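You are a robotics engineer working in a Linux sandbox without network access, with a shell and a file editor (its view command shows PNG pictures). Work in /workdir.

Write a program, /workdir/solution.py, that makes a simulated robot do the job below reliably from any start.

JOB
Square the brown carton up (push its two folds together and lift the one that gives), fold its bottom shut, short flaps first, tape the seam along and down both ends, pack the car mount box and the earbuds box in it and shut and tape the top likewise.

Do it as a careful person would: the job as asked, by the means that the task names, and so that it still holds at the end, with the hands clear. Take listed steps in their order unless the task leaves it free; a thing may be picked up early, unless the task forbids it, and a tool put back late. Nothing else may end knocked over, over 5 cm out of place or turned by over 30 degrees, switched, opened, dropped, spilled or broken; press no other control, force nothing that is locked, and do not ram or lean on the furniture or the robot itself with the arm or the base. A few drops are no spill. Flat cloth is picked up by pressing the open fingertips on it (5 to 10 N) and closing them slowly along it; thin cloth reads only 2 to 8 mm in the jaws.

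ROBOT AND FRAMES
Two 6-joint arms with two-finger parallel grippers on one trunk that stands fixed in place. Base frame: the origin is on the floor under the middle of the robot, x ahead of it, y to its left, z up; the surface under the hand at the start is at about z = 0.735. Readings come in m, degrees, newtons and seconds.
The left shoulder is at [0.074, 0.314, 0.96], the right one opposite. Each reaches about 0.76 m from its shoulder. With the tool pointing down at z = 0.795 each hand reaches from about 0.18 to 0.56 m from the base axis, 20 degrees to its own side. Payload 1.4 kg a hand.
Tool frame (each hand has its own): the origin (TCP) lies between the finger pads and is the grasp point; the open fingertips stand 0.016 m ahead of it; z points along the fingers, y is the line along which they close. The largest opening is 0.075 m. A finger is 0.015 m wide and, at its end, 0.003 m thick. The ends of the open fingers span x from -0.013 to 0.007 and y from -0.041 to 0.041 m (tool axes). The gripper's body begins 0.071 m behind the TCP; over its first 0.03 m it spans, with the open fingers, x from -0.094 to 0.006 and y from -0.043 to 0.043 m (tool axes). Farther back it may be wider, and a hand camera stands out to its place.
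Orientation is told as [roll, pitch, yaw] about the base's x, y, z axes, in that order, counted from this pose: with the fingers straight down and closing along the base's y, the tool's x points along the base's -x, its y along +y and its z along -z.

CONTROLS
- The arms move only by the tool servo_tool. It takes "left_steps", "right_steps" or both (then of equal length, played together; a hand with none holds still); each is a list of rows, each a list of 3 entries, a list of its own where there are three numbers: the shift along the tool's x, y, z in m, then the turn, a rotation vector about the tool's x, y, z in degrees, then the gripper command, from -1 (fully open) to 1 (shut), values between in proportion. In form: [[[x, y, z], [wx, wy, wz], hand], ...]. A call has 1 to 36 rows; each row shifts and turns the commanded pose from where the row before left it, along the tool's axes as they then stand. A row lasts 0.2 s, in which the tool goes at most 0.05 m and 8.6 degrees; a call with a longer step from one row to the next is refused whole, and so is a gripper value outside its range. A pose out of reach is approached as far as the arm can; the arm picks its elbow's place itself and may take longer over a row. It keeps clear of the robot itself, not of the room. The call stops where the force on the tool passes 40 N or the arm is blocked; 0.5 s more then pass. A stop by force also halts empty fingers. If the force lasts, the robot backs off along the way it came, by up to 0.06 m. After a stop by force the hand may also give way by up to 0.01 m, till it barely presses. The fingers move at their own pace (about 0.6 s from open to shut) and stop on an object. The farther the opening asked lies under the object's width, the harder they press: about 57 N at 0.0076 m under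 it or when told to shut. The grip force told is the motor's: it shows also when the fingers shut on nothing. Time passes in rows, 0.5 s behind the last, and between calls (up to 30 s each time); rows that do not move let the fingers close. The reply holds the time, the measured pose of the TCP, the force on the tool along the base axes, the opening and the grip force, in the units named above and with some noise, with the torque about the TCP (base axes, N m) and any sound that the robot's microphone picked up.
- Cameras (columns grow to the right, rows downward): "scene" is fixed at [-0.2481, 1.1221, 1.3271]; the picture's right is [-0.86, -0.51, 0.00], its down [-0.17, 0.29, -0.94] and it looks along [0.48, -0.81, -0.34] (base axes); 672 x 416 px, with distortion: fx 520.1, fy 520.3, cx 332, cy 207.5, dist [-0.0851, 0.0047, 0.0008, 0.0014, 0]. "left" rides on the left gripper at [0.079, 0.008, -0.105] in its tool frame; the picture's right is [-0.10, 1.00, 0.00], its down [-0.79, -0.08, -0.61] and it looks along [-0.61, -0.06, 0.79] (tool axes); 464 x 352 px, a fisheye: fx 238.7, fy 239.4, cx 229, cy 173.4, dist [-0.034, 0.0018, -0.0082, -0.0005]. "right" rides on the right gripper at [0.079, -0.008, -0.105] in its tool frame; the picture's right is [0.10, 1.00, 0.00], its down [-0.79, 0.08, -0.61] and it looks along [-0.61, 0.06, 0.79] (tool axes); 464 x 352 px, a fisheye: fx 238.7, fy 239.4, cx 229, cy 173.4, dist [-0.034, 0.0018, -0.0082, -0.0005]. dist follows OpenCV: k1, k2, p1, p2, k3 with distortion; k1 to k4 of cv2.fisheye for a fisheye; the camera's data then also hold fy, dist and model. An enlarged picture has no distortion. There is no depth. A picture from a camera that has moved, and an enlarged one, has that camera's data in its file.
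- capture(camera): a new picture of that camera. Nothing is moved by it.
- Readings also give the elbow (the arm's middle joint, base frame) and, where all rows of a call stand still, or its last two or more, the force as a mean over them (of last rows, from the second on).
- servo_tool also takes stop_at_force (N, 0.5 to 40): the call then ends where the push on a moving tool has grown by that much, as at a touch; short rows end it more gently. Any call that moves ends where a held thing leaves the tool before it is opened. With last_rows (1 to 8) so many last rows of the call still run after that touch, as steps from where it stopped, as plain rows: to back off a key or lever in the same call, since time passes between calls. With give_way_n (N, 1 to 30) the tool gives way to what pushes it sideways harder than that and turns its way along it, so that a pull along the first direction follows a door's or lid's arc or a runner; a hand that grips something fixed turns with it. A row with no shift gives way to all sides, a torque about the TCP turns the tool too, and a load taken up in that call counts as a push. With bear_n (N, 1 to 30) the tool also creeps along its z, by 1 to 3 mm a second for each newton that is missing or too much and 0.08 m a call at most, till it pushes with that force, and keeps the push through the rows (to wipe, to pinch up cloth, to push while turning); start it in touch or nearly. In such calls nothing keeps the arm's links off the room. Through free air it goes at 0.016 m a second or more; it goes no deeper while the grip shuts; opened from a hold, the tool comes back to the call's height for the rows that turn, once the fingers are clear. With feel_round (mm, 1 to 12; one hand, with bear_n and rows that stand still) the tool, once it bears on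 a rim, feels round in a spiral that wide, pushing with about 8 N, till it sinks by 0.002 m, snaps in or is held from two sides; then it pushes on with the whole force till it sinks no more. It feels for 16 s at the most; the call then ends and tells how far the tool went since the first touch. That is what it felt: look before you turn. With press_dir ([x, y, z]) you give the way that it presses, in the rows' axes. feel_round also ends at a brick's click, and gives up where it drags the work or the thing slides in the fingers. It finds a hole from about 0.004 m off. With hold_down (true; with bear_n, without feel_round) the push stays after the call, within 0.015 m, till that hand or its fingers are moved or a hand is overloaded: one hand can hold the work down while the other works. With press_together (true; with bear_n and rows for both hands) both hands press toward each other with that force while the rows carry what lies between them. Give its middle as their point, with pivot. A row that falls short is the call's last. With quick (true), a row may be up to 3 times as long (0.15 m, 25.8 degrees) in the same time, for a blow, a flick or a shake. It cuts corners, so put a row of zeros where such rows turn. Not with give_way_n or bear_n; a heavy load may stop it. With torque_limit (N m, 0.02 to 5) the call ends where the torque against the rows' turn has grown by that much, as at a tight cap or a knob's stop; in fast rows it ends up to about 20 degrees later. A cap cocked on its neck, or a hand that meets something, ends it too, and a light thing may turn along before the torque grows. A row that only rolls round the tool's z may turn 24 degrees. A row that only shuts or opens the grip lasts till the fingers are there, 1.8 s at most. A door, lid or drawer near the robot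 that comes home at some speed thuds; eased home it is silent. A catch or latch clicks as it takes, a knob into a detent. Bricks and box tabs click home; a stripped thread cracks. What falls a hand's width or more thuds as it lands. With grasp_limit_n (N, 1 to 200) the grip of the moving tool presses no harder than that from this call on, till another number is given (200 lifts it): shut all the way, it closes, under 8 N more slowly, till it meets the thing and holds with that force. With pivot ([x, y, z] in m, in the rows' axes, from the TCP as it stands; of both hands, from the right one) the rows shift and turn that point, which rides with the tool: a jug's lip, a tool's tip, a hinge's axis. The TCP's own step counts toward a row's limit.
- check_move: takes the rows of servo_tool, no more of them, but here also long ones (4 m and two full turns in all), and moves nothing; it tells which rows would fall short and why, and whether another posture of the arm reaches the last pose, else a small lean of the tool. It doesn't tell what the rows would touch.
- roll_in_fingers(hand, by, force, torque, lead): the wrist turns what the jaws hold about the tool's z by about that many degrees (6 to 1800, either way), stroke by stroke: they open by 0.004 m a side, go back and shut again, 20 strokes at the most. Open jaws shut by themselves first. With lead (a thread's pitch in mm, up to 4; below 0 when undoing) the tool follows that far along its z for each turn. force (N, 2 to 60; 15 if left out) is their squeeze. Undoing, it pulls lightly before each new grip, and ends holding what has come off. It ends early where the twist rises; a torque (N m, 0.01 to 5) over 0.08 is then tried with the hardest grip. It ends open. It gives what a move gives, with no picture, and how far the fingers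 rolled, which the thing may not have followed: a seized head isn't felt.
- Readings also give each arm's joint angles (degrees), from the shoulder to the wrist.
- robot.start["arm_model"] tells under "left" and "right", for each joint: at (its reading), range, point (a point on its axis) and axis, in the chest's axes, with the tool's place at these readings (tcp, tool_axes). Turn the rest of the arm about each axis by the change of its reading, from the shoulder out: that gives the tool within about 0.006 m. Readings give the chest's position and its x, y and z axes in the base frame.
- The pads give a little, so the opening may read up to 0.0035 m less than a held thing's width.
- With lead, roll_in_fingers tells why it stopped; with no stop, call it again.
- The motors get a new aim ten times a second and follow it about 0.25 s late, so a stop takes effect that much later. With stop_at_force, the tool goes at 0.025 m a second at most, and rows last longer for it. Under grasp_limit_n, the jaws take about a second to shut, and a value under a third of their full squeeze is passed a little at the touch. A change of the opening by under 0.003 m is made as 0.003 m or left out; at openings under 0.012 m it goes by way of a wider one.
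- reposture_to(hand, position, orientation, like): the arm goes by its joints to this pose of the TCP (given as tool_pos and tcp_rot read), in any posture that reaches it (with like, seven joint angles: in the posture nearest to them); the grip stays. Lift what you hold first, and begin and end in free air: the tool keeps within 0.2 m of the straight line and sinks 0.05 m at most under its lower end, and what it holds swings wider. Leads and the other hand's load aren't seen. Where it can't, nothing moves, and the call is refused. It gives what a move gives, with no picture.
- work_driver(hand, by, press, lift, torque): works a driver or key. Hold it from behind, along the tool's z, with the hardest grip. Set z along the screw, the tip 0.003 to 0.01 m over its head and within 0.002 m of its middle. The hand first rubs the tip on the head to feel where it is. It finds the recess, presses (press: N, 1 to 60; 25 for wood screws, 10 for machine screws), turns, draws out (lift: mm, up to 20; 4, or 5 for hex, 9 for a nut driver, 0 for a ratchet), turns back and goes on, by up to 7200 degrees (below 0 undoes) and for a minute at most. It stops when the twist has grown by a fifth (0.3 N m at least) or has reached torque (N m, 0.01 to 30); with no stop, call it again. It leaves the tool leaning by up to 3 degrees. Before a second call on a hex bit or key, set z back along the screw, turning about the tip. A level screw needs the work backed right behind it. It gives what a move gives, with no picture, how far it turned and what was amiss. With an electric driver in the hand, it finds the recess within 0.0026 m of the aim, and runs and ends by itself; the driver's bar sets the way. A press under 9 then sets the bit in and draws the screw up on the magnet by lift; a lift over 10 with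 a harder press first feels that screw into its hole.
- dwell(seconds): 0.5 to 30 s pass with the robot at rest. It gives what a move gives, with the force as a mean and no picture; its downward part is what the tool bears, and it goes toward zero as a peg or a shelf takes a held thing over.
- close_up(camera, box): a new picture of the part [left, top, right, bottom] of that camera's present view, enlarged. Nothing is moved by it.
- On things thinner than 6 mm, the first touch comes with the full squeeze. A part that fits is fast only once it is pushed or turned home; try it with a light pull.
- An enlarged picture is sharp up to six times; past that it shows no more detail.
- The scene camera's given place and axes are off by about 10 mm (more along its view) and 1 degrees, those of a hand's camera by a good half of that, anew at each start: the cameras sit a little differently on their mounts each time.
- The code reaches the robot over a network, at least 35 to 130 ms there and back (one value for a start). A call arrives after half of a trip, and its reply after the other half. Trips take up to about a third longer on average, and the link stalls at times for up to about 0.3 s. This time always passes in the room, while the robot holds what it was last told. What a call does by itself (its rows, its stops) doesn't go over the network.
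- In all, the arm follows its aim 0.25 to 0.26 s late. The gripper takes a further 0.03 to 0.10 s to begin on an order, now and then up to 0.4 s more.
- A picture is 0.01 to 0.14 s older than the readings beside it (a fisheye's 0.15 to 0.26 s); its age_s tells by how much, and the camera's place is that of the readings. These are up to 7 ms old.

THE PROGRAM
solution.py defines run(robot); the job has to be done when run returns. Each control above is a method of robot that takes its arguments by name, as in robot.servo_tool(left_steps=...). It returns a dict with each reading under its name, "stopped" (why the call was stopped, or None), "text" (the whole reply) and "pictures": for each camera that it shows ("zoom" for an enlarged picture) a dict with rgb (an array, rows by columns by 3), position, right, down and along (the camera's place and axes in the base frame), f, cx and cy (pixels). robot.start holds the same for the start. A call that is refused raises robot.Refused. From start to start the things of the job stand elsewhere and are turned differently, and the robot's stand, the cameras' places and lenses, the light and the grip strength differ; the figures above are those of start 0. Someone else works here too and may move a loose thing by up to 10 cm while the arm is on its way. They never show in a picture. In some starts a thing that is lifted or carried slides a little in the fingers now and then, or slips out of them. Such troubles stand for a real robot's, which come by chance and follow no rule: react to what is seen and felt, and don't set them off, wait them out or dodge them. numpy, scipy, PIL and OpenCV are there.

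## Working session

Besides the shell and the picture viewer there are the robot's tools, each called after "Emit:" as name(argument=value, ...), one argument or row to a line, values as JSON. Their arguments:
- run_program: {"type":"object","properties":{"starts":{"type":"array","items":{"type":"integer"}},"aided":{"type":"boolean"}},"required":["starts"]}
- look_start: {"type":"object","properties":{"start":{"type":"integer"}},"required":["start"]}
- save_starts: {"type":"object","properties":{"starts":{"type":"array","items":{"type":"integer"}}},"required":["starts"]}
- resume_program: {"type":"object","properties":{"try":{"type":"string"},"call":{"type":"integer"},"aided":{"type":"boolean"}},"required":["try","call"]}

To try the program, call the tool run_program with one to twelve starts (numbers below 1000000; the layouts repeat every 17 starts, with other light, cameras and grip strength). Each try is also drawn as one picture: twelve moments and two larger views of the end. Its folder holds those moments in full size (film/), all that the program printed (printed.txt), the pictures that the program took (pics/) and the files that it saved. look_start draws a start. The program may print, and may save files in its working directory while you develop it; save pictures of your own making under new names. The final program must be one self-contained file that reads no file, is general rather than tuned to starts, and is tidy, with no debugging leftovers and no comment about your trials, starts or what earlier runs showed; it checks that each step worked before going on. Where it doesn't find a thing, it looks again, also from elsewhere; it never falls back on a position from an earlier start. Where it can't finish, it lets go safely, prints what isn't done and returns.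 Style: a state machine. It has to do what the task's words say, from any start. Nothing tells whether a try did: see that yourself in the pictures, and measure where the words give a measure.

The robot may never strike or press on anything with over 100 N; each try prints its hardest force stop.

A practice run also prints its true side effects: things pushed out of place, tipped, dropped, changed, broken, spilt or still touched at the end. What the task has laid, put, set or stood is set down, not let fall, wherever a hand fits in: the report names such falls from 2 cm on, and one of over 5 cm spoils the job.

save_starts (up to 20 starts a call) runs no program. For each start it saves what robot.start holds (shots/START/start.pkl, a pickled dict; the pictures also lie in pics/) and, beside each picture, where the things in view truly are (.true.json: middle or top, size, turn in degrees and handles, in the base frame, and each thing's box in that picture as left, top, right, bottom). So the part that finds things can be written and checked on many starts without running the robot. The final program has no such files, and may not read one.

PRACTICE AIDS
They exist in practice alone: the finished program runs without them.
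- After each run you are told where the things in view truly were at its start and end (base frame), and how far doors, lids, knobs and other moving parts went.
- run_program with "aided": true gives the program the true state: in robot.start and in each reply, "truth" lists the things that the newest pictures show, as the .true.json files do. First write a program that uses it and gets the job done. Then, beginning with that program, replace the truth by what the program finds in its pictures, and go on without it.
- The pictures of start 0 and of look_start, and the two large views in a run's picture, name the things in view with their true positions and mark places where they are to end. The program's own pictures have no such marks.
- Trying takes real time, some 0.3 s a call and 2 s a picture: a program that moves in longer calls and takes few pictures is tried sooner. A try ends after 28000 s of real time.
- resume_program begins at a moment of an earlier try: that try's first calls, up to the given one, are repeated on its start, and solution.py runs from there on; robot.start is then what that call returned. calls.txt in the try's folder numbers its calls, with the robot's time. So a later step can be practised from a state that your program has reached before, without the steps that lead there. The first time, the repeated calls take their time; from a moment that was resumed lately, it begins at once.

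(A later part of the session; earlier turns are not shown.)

```bash
cd /workdir && sed -n 286,542p p/40_job.py
```

```text
                    and self.packable(name, place) > 8):
                ease, pitch = max((min(ease, self.box_ease(name, place, 0, pitch)), pitch) for pitch, ease in pitches.items())
                if ease >= wanted:
                    return place, pitch
        raise Trouble(f'there is no room for the {name}')

    def park(self, name):
        """Moves a box aside if it would be hit, or could not be taken as packing needs."""
        arm = self.left
        if self.in_the_way(name, self.places[name]) or self.packable(name, self.places[name]) < 4:
            place, pitch = self.parking_place(name)
            self.pick(arm, name, lambda place: self.box_holds(name, place, 0, pitch))
            self.shift(arm, max((place, place + (0, 0, 180)), key=lambda way: arm.ease(self.resting(arm, way))))

    def make_room(self):
        names = [name for name in BOXES if name not in self.packed]
        for name in names:
            if self.places[name] is None:
                self.places[name] = self.search(self.left, name)
        for name in names:
            self.park(name)
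        return 'pack' if self.ends_taped else 'place_flat'

    def slide(self, step, handle, height):
        """Two fingertips press on the carton, `handle` to either side of its middle, and slide it
        by a step (x, y, yaw)."""
        carton = self.carton
        middle = level(carton.centre) + UP * height

        def spot(arm, share):
            return middle + vec(*step[:2], 0) * share + turn(UP * step[2] * share) @ handle * arm.side

        def finger(arm, share, force=0, drag=0):
            ahead = unit(spot(arm, share + .01) - spot(arm, share))
            return arm.pointing(spot(arm, share), push=ahead * drag - UP * force)

        self.body.fly({arm: raised(finger(arm, 0), .06) for arm in self.arms})
        self.body.move({arm: [finger(arm, 0), finger(arm, 0, 5)] for arm in self.arms}, .1)
        self.body.move({arm: [finger(arm, share, 5, 2) for share in np.linspace(0, 1, 7)] for arm in self.arms}, .07)
        self.body.insist([{arm: finger(arm, 1, 5, 2) for arm in self.arms}], .04)
        self.body.move({arm: [finger(arm, 1, force) for force in (5, 3.5, 2, 1, 0)] + [raised(finger(arm, 1), .06)]
                        for arm in self.arms})
        self.carton = Carton(*(step + carton[:3]), *carton[3:])

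    def place_flat(self):
        """Slides the flat carton to where both hands reach it well."""
        for _ in range(7):
            flat = self.find_carton()
            step = vec(self.bench[0], self.bench[1] - .11, -90) - flat[:3]
            if (abs(step) < (.018, .02, 7)).all():
                return 'square'
            if abs(step[2]) > 20:       # its corners swing wide, and must stay clear of what is behind the board
                step[0] = min(step[0], self.board[0] + .025 - flat.x)
            step *= min(1, 45 / (abs(step[2]) + 1), .15 / norm(step[:2]))
            way = heading(90 - step[2] / 2)
            self.slide(step, way / max(abs(way @ flat.left) / .165, abs(way @ flat.away) / .1, 1 / .145), BOARD_TOP + .012)
        raise Trouble('the flat carton does not slide into place')

    # ------------------------------------------------------------ states: squaring up

    def square(self):
        """Pushes the two folds together and lifts the right one, till the walls lean the other way.
        They only give when pushed at the height of their hinges. With the hands resting on the
        board, the fingers' lean and gap put a tip just there."""
        carton, left, right = self.carton, self.left, self.right
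        u, yaw = carton.left, carton.yaw + 90

        def finger(arm, p, push=ZERO, lean=40):
            return Goal(p, rpy(-lean, 0, yaw), SHUT, push) if arm is left else Goal(p, rpy(35, 0, yaw), gap(.01), push)

        def diagonal(shear):
            """From the left fold to the right one."""
            return UP * WIDTH * sin(shear) - u * (LENGTH + WIDTH * cos(shear))

        def squeeze(reach, force, lean=40):
            push = unit(reach) * force
            return {left: finger(left, stop, level(push) * .8 - UP * 3, lean), right: finger(right, stop + reach, -push)}

        def span():
            return norm(left.pose()[0] - right.pose()[0])

        first = diagonal(carton.shear)
        beside = {arm: level(carton.centre - (first / 2 - u * off) * arm.side) + UP * BOARD_TOP
                  for arm, off in ((left, .018), (right, .026))}
        self.body.fly({arm: finger(arm, p + UP * (.075 + first[2])) for arm, p in beside.items()})
        self.body.move({arm: finger(arm, p + UP * .02) for arm, p in beside.items()})
        self.body.move({arm: finger(arm, p - UP * .002, -UP * 3) for arm, p in beside.items()}, .03)
        stop, start = left.pose()[0] - UP * .002, right.pose()[0] + UP * max(0, first[2] - .016)
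        self.body.move({left: finger(left, stop, -u * 2 - UP * 3),
                        right: [finger(right, start + UP * .002), finger(right, start + UP * .002 + u * .04, u)]}, .04)
        start = vec(*right.pose()[0][:2], start[2])
        self.body.move({right: [finger(right, start, u * force - UP * 3 * (first[2] < .016)) for force in (1, 4)]}, .04)
        stop, shut = vec(*left.pose()[0][:2], stop[2]), span()
        for force in (6, 7.5, 9, 11, 13, 15.5, 18, 21):
            tilt = max(min(force * 2.5 - 9, 15), atan2(first[2], -first @ u))
            self.body.move(squeeze((UP * sin(tilt) - u * cos(tilt)) * shut, force), .05)
            if span() < shut - .012 - force * .0006:
                break
        else:
            self.body.move(in_turn(*[squeeze(unit(first) * shut, force) for force in (7, 0)]), .05)
            raise Trouble('the carton does not open')
        self.body.move(in_turn(*[squeeze(diagonal(shear), force, lean) for shear, force, lean in (
            (50, 9, 40), (70, 7, 40), (90, 6, 44), (105, 5, 51), (120, 5, 58)) if shear > carton.shear + 15]), .07)
        self.body.wait(10)
        self.body.move(in_turn(squeeze(diagonal(100), 2, 58), squeeze(diagonal(80) * 1.07, 0, 58)), .08)
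        self.body.move({left: Goal(stop + u * .08 + UP * .14, rpy(-40, -10, yaw)),
                        right: finger(right, stop + diagonal(75) + UP * .09)})
        x, y, _ = stop - u * .005 + diagonal(70) / 2
        self.carton = carton._replace(x=x, y=y, shear=70)
        return 'ease_creases'

    def ease_creases(self):
        """Leans the walls far over for a while, so that they spring back to square."""
        carton = self.find_carton(*[self.carton._replace(shear=shear) for shear in (80, 65, 50)])
        u, arm = carton.left, self.right
        floor = carton.centre - WIDTH / 2 * (UP * sin(carton.shear) - u * cos(carton.shear))

        def finger(angle, force, lift=0):
            p = floor - u * (.03 + WIDTH * cos(angle)) + UP * (WIDTH * sin(angle) + CARD + lift)
            return Goal(p, rpy(15, -12, carton.yaw + 90), SHUT, -UP * force)

        self.body.fly({self.left: self.left.posture(REST), arm: finger(carton.shear, 0, .05)})
        self.body.move({arm: [finger(carton.shear, 0), finger(carton.shear, 4), finger(100, 4.5),
                              finger(117, 4.5), finger(137, 6)]}, .06)
        self.body.wait(15)
        self.body.move({arm: [finger(115, 1.5), finger(100, 0), finger(90, 0, .015)]}, .04)
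        self.body.move({arm: finger(90, 0, .07)})
        x, y, _ = floor
        carton = self.find_carton(*[carton._replace(x=x, y=y, shear=shear) for shear in (90, 75, 55)])
        if carton.shear < 85:
            raise Trouble('the carton does not stay square')
        return 'tip_up'

    def tip_up(self):
        """Pinches the upper flap on the robot's side and stands the carton on its other end."""
        carton, arm = self.carton, self.right
        shut, foot = carton.near == FOLDED, self.bench[0] - .09
        depth, hang, aside = (HEIGHT / 2 + CARD, 60, .005) if shut else (HEIGHT / 2 + FLAP, 50, self.bench[1] - .035)

        def pinch(tilt, edge, bend, lift, grip, swing=40, short=0):
            """`edge` is where the lower edge of the other end stands."""
            axes = turn(UP * (carton.yaw + 90) * (1 - tilt / 90)) @ turn(Y * tilt)
            centre = vec(edge, carton.y if tilt < 46 else aside - short * (not shut), BOARD_TOP + lift) + turn(Y * tilt) @ vec(-depth, 0, .078)
            way, normal = axes @ vec(-cos(bend), 0, -sin(bend)), axes @ vec(-sin(bend), 0, cos(bend))
            return Goal(centre + axes @ vec(-.051, 0, .0765) + way * .048,
                        frame(-way * cos(swing) + axes[:, 1] * sin(swing), y=-normal), grip, at=ZERO)

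        edge = carton.x + depth
        hold = pinch(0, edge, -22, -.004, OPEN, 30)
        behind = hold._replace(p=hold.p - hold.R[:, 2] * .06)
        self.body.fly({self.left: self.left.posture(REST), arm: raised(behind, .05)})
        self.body.move({arm: raised(behind, -.02)})
        self.body.move({arm: [raised(hold, -.012), hold]}, .075)
        self.body.grip(arm, SHUT, 5)
        self.body.move({arm: [pinch(20, edge - .025, -18, -.005, SHUT), pinch(45, foot + .08, -15, .004, SHUT),
                              pinch(hang, foot, -15, .006, SHUT, short=.02), pinch(hang, foot, -15, -.018, SHUT, short=.02),
                              pinch(72, foot, -5, -.016, SHUT)]}, .07)
        self.body.grip(arm, .45, 3)
        upright = pinch(92, foot, 12, -.005, .45)
        self.body.move({arm: [pinch(82, foot, 5, -.005, .45), upright]}, .05)
        self.body.grip(arm, OPEN, 3)
        self.body.move({arm: upright._replace(p=upright.p - upright.R[:, 2] * .08 + UP * .01, grip=OPEN)})
        standing = Carton(self.bench[0], aside + .025, -90, 94, True, UNFOLDED, carton.near)
        if not self.find_carton(standing, carton).standing:
            raise Trouble('the carton did not come to stand')
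        return 'pack' if shut else 'fold_short_flaps'

    # ------------------------------------------------------------ states: shutting an opening

    def fold_short_flaps(self):
        """Presses them far down into the carton, so that they spring back to level."""
        carton = self.aligned()

        def hinge(arm):
            return carton.left * arm.side * .112 - UP * .004, carton.left * arm.side

        def finger(arm, fold, moment=0, off=.006):
            p, normal = carton.on_flap(*hinge(arm), fold, .055, off)
            inward = np.interp(fold, (0, 60, 110, 145), (35, 30, 20, 16))
            return Goal(p, carton.leaning(arm, inward, np.interp(fold, (0, 110), (15, 10))), SHUT, -normal * moment / .055)

        def folds():
            return [carton.fold_at(*hinge(arm), arm.pose()[0]) for arm in self.arms]

        self.body.fly({arm: raised(finger(arm, 0, off=.035), .06) for arm in self.arms})
        self.body.move({arm: finger(arm, 0, off=.035) for arm in self.arms})
        self.body.move({arm: [finger(arm, 0)] + [finger(arm, fold, .35) for fold in (20, 45, 70, 90)]
                        for arm in self.arms}, .06)
        if min(folds()) > 60:
            self.body.move({arm: [finger(arm, fold, .35) for fold in (110, 128, 143)] for arm in self.arms}, .06)
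            self.body.wait(10)
        deepest = min(folds())
        self.body.move({arm: [finger(arm, fold, off=off) for fold, off in ((135, .006), (110, .01), (85, .02), (60, .04))
                              if fold < deepest] + [raised(finger(arm, 0, off=.02), .06)] for arm in self.arms}, .12)
        if deepest < 135:
            self.find_carton(*[carton._replace(near=(0, fold, 0, fold)) for fold in (0, 30, 60)])
            raise Trouble('the short flaps do not go down')
        self.find_carton(carton._replace(near=SHORT_IN, shear=92))
        return 'fold_long_flaps'

    def fold_long_flaps(self):
        """The right hand draws the far flap down while the left one braces the carton, and then
        holds the carton by that flap while the left one pushes the near flap down."""
        carton, left, right = self.aligned(), self.left, self.right

        def hinge(arm):
            return -carton.away * arm.side * .0765, -carton.away * arm.side

        def finger(arm, fold, force=0, off=.005):
            p, normal = carton.on_flap(*hinge(arm), fold, np.interp(fold, (0, 40, 90), (.059, .064, .06)), off)
            forward = np.interp(fold, (0, 90), (22, 4) if arm is right else (-10, 0))
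            return Goal(p + carton.left * arm.side * .022, carton.leaning(arm, 45, forward), SHUT, -normal * force)

        def brace(push, off=.004):
            p = carton.on_flap(*hinge(left), 0, -.008, off)[0]
            return Goal(p - carton.left * .03, carton.leaning(left, 38, 32), SHUT, -level(push))

        def anchor(push):
            return Goal(pinned, carton.leaning(right, 36), SHUT, -UP * 8.5 - level(push) * .75)

        def fold(arm, other, hold):
            def stage(*flap):
                return {arm: finger(arm, *flap), other: hold(finger(arm, *flap).push)}

            self.body.move(stage(0, 1), .06)
            self.body.insist([stage(angle, 6) for angle in (18, 36, 54)], .05)
            self.body.move(in_turn(stage(72, 7), stage(90, 9.5)), .05)
            miss = arm.pose()[0] - finger(arm, 90).p
            return miss[2] < .008 and norm(miss) < .025

        self.body.fly({left: raised(brace(ZERO, .045), .1), right: raised(finger(right, 0, off=.035), .04)})
        self.body.reach({left: brace(ZERO, .025), right: finger(right, 0, off=.03)})
        away = [brace(ZERO, .03), raised(brace(ZERO, .045), .1)]
        if fold(right, left, brace):
            pinned = right.pose()[0]
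            self.body.move({left: [brace(ZERO, .03), finger(left, 0, off=.035)], right: anchor(ZERO)})
            if fold(left, right, anchor):
                self.body.wait(8)
            away = [finger(left, 70, off=.01), raised(finger(left, 50, off=.035), .05)]
        self.body.move({left: away, right: [finger(right, 70, off=.01), raised(finger(right, 50, off=.035), .05)]}, .1)
        if min(self.find_long_flaps()) < 20:
            raise Trouble('the long flaps do not go down')
        return 'tape' if self.gun_home is not None else 'turn_gun'

    def find_long_flaps(self):
        folds = itertools.product((53, 10), (97,), (53, 10), (97,))
        return self.find_carton(*[self.carton._replace(near=near) for near in folds]).near[::2]

    def turn_gun(self):
        """The gun can only be taken the wrong way round where it lies, so it is first laid down turned."""
        self.rest(self.right)
        self.pick_gun(-1, (10, 20, 30, 40))
        if self.gun_home is None:
            self.gun_home = self.places[GUN]
        self.shift(self.right, GUN_REST)
        self.rest(self.right)
        return 'tape'
```

```bash
cd /workdir && cat p/00_base.py p/10_arm.py p/35_carton.py
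```

```text
"""Squares a flat carton up, tapes its bottom, packs two boxes in it and tapes its top."""
import itertools
from collections import Counter, namedtuple

import cv2
import numpy as np
from scipy import ndimage, optimize
from scipy.spatial.transform import Rotation


# ---------------------------------------------------------------- geometry (m, degrees)

def vec(*values):
    return np.array(values, float)


X, Y, UP, ZERO = vec(1, 0, 0), vec(0, 1, 0), vec(0, 0, 1), vec(0, 0, 0)
TOOL_DOWN = np.diag([-1.0, 1.0, -1.0])


def sin(angle):
    return np.sin(np.radians(angle))


def cos(angle):
    return np.cos(np.radians(angle))


def atan2(y, x):
    return np.degrees(np.arctan2(y, x))


def wrap(angle, period=360):
    return (angle + period / 2) % period - period / 2


def norm(v):
    return float(np.linalg.norm(v))


def unit(v):
    return np.asarray(v, float) / norm(v)


def cross(a, b):
    return vec(a[1] * b[2] - a[2] * b[1], a[2] * b[0] - a[0] * b[2], a[0] * b[1] - a[1] * b[0])


def level(v):
    return v * vec(1, 1, 0)


def heading(angle):
    return vec(cos(angle), sin(angle), 0)


def turn(rotvec):
    return cv2.Rodrigues(np.radians(np.asarray(rotvec, float)))[0]


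def rotvec(R):
    return np.degrees(Rotation.from_matrix(R).as_rotvec())


def rpy(roll, pitch, yaw):
    return turn(UP * yaw) @ turn(Y * pitch) @ turn(X * roll) @ TOOL_DOWN


def frame(z, x=None, y=None):
    """Axes with the given z, and x or y as near as can be to the one given."""
    z = unit(z)
    x = unit(x - z * (x @ z)) if y is None else unit(cross(y, z))
    return np.stack([x, cross(z, x), z], 1)


# ---------------------------------------------------------------- the arms

JOINT_LOW, JOINT_HIGH = vec(-148, -88, 24, -88, 2, -118), vec(173, 118, 175, 88, 178, 118)
STIFFNESS = vec(80, 80, 80, 10, 10, 10)          # N m / rad
DEAD_BAND = vec(.25, .55, .6, .55, .53, .4)     # degrees of command that friction swallows
LOAD_FRICTION = 0.05                             # and this share of the load's deflection
DROOP = vec(0, .28, .05, -.1, 0, 0)
TIP, WRIST = vec(0, 0, .016), vec(-.044, 0, -.1663)
OPEN, SHUT = -1.0, 1.0
HAND = vec((-.094, -.068, -.06), (-.094, .068, -.06), (.006, -.043, -.07), (.006, .043, -.07),
           (.103, -.022, -.1), (.103, .022, -.1), (.103, 0, -.132), (-.075, 0, -.2), (-.013, 0, -.2))

# A place for the point `at` of the tool, which pushes on the world with `push` when it is there.
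Goal = namedtuple('Goal', 'p R grip push at', defaults=(None, ZERO, TIP))


def raised(goal, height):
    return goal._replace(p=goal.p + UP * height, push=ZERO)


def backed(goal, distance):
    """The goal drawn back along the fingers."""
    return goal._replace(p=goal.p - goal.R[:, 2] * distance, push=ZERO)


def in_turn(*stages):
    """Each arm's route through stages that hold a goal for each arm."""
    return {arm: [stage[arm] for stage in stages] for arm in stages[0]}


class Trouble(Exception):
    """A step did not come out as it should."""


def gap(width):
    """The gripper command for an opening."""
    return float(np.clip(1 - 2 * width / .075, OPEN, SHUT))


class Arm:
    """One soft arm. It plans in true joint angles and adds what load, push and friction take."""

    def __init__(self, name, reply):
        self.name = name
        self.side = 1.0 if name == 'left' else -1.0
        self.shoulder = vec(.06, .3 * self.side, .96)
        self.offset = np.zeros(6)       # true joint angles less those read
        self.shift = ZERO               # the shoulder's true place less the one told
        self.wall = -np.inf             # its y
        self.lag = np.zeros(6)
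        self.weight, self.weight_at = 0.0, ZERO
        self.grip = OPEN
        self.read(reply)
        self.resync()

    def chain(self, q):
        """The TCP's pose, and a point on each joint's axis and that axis."""
        links = ((-self.side * UP, 0, vec(.02, 0, 0)), (Y, 0, vec(0, 0, .264)),
                 (Y, -90, vec(.245, 0, .06)), (Y, -90, vec(0, 0, -.074)),
                 (self.side * X, -90, ZERO), (self.side * UP, 0, WRIST))
        p, R, points, axes = self.shoulder + self.shift, np.eye(3), [], []
        for angle, (axis, zero, link) in zip(q, links):
            points.append(p)
            axes.append(R @ axis)
            R = R @ turn(axis * (angle + zero))
            p = p + R @ link
        return p, R @ TOOL_DOWN, np.array(points), np.array(axes)

    def fk(self, q):
        return self.chain(q)[:2]

    def ik(self, p, R):
        """Joint angles for a pose of the TCP, and the degrees left to the nearest limit."""
        wrist = p + R @ WRIST - self.shoulder - self.shift
        azimuth = atan2(wrist[1], wrist[0])
        local = turn(-UP * azimuth) @ R
        pitch = atan2(-local[0, 2], -local[2, 2])
        roll = np.degrees(np.arcsin(np.clip(local[1, 2], -1, 1)))
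        rest = (turn(Y * pitch) @ turn(X * roll)).T @ local @ TOOL_DOWN
        out, up = np.hypot(*wrist[:2]) - .02 + .074 * sin(pitch), wrist[2] + .074 * cos(pitch)
        upper, fore = .264, np.hypot(.245, .06)
        stretch = (out ** 2 + up ** 2 - upper ** 2 - fore ** 2) / (2 * upper * fore)
        bend = np.degrees(np.arccos(np.clip(stretch, -1, 1)))
        q2 = atan2(out, up) - atan2(fore * sin(bend), upper + fore * cos(bend))
        q3 = bend + atan2(.06, .245)
        q = vec(-self.side * azimuth, q2, q3, wrap(pitch + 180 - q2 - q3), 90 + self.side * roll,
                self.side * atan2(rest[1, 0], rest[0, 0]))
        elbow = bend - 12 if stretch < 1 else -12 - 100 * (stretch - 1)
        return q, min((q - JOINT_LOW).min(), (JOINT_HIGH - q).min(), elbow)

    def joints(self, goal):
        q, margin = self.ik(goal.p - goal.R @ goal.at, goal.R)
        if margin < -14:
            raise Trouble(f'the {self.name} hand does not reach {goal.p.round(2)}')
        return q

    def ease(self, *goals):
        """Degrees left to the joints' limits at the worst of the goals; less near the robot's stand
        and near the wall on its right."""
        margins = []
        for goal in goals:
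            p = goal.p - goal.R @ goal.at
            x, _, z = np.maximum(p + HAND @ goal.R.T - (.15, 0, .87), 0).T
            to_wall = (p + goal.R @ WRIST)[1] - .09 - self.wall
            margins += [self.ik(p, goal.R)[1], np.hypot(x, z).min() * 600 - 10, to_wall * 600]
        return min(margins)

    def posture(self, q, grip=None):
        return Goal(*self.fk(np.array(q, float)), grip, at=ZERO)

    def pointing(self, p, grip=SHUT, push=ZERO, at=TIP):
        """A goal for a fingertip, with the hand leaning as it comes naturally so far from the shoulder."""
        x, y, _ = p - self.shoulder
        return Goal(p, rpy(0, -np.clip((np.hypot(x, y) - .26) * 135, 10, 43 + 100 * np.clip(p[2] - .75, 0, .07)), atan2(y, x)), grip, push, at)

    def against(self, rim, out, force=0, depth=.025):
        """A goal for the shut fingers to push on a wall from outside, `depth` below this point of its rim."""
        x, y, z = rim - self.shoulder
        R = rpy(0, -max(20, 25 + (np.hypot(x, y) - .5) * 210 + z * 100), atan2(y, x))
        overhang = depth * max(0, out @ R[:, 2] / -R[2, 2])
        return Goal(rim + out * (.004 + overhang) - UP * depth, R, SHUT, -out * force)

    def deflection(self, q, force, at):
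        """Degrees by which each joint's command must lead for the point `at` to exert a force."""
        p, R, points, axes = self.chain(q)
        return np.degrees(np.cross(axes, p + R @ at - points) @ force / STIFFNESS)

    def told_joints(self, p, R):
        """The joint readings that go with a pose as the robot tells it."""
        return self.ik(p + self.shift, R)[0]

    def calibrate(self, offset, shift):
        self.q = self.q + offset - self.offset
        self.offset, self.shift = offset, shift

    def read(self, reply):
        self.read_pose = np.array(reply[self.name + '_tool_pos']), rpy(*reply[self.name + '_tcp_rot'])
        self.read_joints = self.told_joints(*self.read_pose)
        self.opening = reply[self.name + '_opening']
        self.force = np.array(reply[self.name + '_wrist_force'])

    def pose(self, at=TIP):
        """Where the point `at` of the tool has got to, and the tool's axes."""
        p, R = self.fk(self.read_joints + self.offset)
        return p + R @ at, R

    def resync(self):
        """After a stop the robot's commanded pose is the measured one."""
        self.command = self.read_pose
        self.q = self.read_joints + self.offset
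        self.lead = np.zeros(6)

    def row(self, q, lead, grip):
        """The servo row to the joint angles q, with `lead` more for a push."""
        self.lag = np.clip(self.lag + (q + lead - self.q - self.lead) / .4, -1, 1)
        self.q, self.lead, self.grip = q, lead, grip
        bent = lead + self.deflection(q, UP * self.weight, self.weight_at)
        aim = q - self.offset - DROOP + bent
        band = DEAD_BAND + LOAD_FRICTION * abs(bent)
        band[1] += .9 * max(0, sin(q[1]))
        aim += self.lag * band
        p, R = self.fk(np.clip(aim, JOINT_LOW + 1.5, JOINT_HIGH - 1.5))
        p0, R0 = self.command
        shift, spin = R0.T @ (p - self.shift - p0), rotvec(R0.T @ R)
        share = 1 / max(1, norm(shift) / .049, norm(spin) / 8.4)
        self.command = p0 + R0 @ shift * share, R0 @ turn(spin * share)
        return [(shift * share).tolist(), (spin * share).tolist(), float(grip)]

    def leg(self, q0, goal, shares, by_joints):
        """Joint angles along a straight line to the goal, in space or in the joints."""
        if by_joints:
            q1 = self.joints(goal)
            return [q0 + (q1 - q0) * s for s in shares]
        p, R = self.fk(q0)
        p, spin = p + R @ goal.at, rotvec(R.T @ goal.R)
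        return [self.joints(goal._replace(p=p + (goal.p - p) * s, R=R @ turn(spin * s)))
                for s in shares]

    def duration(self, q0, lead0, goal, by_joints, speed):
        """Rows that a leg takes at a speed in m/s."""
        poses = [self.fk(q) for q in self.leg(q0, goal, np.linspace(0, 1, 5), by_joints)]
        far = sum(norm(b[0] + b[1] @ goal.at - a[0] - a[1] @ goal.at) for a, b in zip(poses, poses[1:]))
        tcp = sum(norm(b[0] - a[0]) for a, b in zip(poses, poses[1:]))
        spin = sum(norm(rotvec(a[1].T @ b[1])) for a, b in zip(poses, poses[1:]))
        lead = self.deflection(self.joints(goal), goal.push, goal.at)
        return int(np.ceil(max(1, far / speed / .2, tcp / .04, spin / min(7.5, 3 + speed * 40),
                               abs(lead - lead0).max() / 3.5)))


class Body:
    """Both arms, moved together through lists of goals."""

    def __init__(self, robot):
        self.robot = robot
        self.left, self.right = self.arms = Arm('left', robot.start), Arm('right', robot.start)
        self.time, self.sounds = 0.0, ''

    def note(self, reply):
        self.time = reply.get('time_s', self.time)
        self.sounds += str(reply.get('heard', ''))
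        for arm in self.arms:
            if arm.name + '_tool_pos' in reply:
                arm.read(reply)
        return reply

    def play(self, plans, **options):
        """Runs each arm's list of (joints, lead, grip) points."""
        for first in range(0, len(next(iter(plans.values()))), 36):
            rows = {arm.name + '_steps': [arm.row(*point) for point in plan[first:first + 36]]
                    for arm, plan in plans.items()}
            reply = self.note(self.robot.servo_tool(**rows, **options))
            short = [arm for arm in plans if reply['stopped'] or f'\n{arm.name} hand' in '\n' + reply['text']]
            for arm in short:
                arm.resync()
            if short:
                raise Trouble(reply['stopped'] or 'a pose was out of reach')

    def move(self, routes, speed=.15, by_joints=False, **options):
        """routes: for each arm a goal or a list of them; the arms pass their goals in step."""
        routes = {arm: [route] if isinstance(route, Goal) else route for arm, route in routes.items()}
        plans = {arm: [(arm.q, arm.lead, arm.grip)] for arm in routes}
        for k in range(max(map(len, routes.values()))):
            goals = {arm: route[min(k, len(route) - 1)] for arm, route in routes.items()}
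            count = max(arm.duration(*plans[arm][-1][:2], goal, by_joints, speed)
                        for arm, goal in goals.items())
            shares = np.arange(1, count + 1) / count
            for arm, goal in goals.items():
                q0, lead0, grip = plans[arm][-1]
                path = arm.leg(q0, goal, shares, by_joints)
                lead = arm.deflection(path[-1], goal.push, goal.at)
                grip = grip if goal.grip is None else goal.grip
                plans[arm] += [(q, lead0 + (lead - lead0) * s, grip) for q, s in zip(path, shares)]
        self.play({arm: plan[1:] for arm, plan in plans.items()}, **options)

    def fly(self, routes):
        self.move(routes, .25, by_joints=True)

    def reach(self, routes, speed=.15):
        """A move in which nothing should be in the way."""
        self.move(routes, speed)
        for arm in routes:
            p, R = arm.fk(arm.q)
            if norm(arm.pose()[0] - p - R @ TIP) > .016:
                raise Trouble(f'the {arm.name} hand is held up')

    def insist(self, stages, speed, most=.035):
        """Goes through stages of goals, and at each pushes on, level, by what the hands fall short."""
        extra = {arm: ZERO for arm in stages[0]}
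        for goals in stages:
            for _ in range(3):
                self.move({arm: goal._replace(p=goal.p + extra[arm]) for arm, goal in goals.items()}, speed)
                misses = {arm: level(goal.p - arm.pose(goal.at)[0]) for arm, goal in goals.items()}
                misses = {arm: miss * (miss @ goals[arm].push >= 0) for arm, miss in misses.items()}
                extra = {arm: np.clip(extra[arm] + .8 * miss, -most, most) for arm, miss in misses.items()}
                if max(map(norm, misses.values())) < .006:
                    break

    def grip(self, arm, grip, rows=4, **options):
        self.play({arm: [(arm.q, arm.lead, grip)] * rows}, **options)

    def wait(self, seconds):
        self.note(self.robot.dwell(seconds=seconds))


# ---------------------------------------------------------------- what is known of the carton

UNFOLDED, SHORT_IN, SPRUNG, FOLDED = (0, 0, 0, 0), (0, 97, 0, 97), (53, 97, 53, 97), (90, 97, 90, 97)
HALF_LENGTH, HALF_WIDTH = LENGTH / 2 + CARD, WIDTH / 2 + CARD


class Carton(namedtuple('Carton', 'x y yaw shear standing near far')):
    """Its yaw is that of the long walls, toward the right. The near opening faces up when the
    carton stands, and away from the robot when it lies; near and far hold their flaps' folds."""

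    @property
    def centre(self):
        if self.standing:
            return vec(self.x, self.y, BOARD_TOP + HEIGHT / 2 + (FLAP if self.far == UNFOLDED else CARD))
        return vec(self.x, self.y, BOARD_TOP + CARD + WIDTH / 2 * sin(self.shear))

    @property
    def top(self):
        """The middle of the standing carton's upper opening."""
        return self.centre + UP * HEIGHT / 2

    @property
    def left(self):
        return -heading(self.yaw)

    @property
    def away(self):
        return cross(self.left, UP)

    def blocks(self):
        axes = turn(UP * self.yaw) @ turn(X * 90 * self.standing)
        return carton_blocks(self.centre, axes, self.shear, self.near, self.far)

    def leaning(self, arm, inward, forward=0):
        """Axes for a hand that leans in over its end of the carton, its camera outside."""
        out = self.left * arm.side
        return turn(-self.left * forward) @ frame(-out * sin(inward) - UP * cos(inward), x=out)

    def on_flap(self, hinge, out, fold, radius, off):
        """A point `off` outside a flap at the upper opening, and the flap's outward normal."""
        normal = out * cos(fold) + UP * sin(fold)
        return self.top + hinge + radius * (UP * cos(fold) - out * sin(fold)) + off * normal, normal

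    def fold_at(self, hinge, out, point):
        """The fold of a flap that passes through this point."""
        way = point - self.top - hinge
        return wrap(atan2(-way @ out, way[2]) - 60) + 60
```

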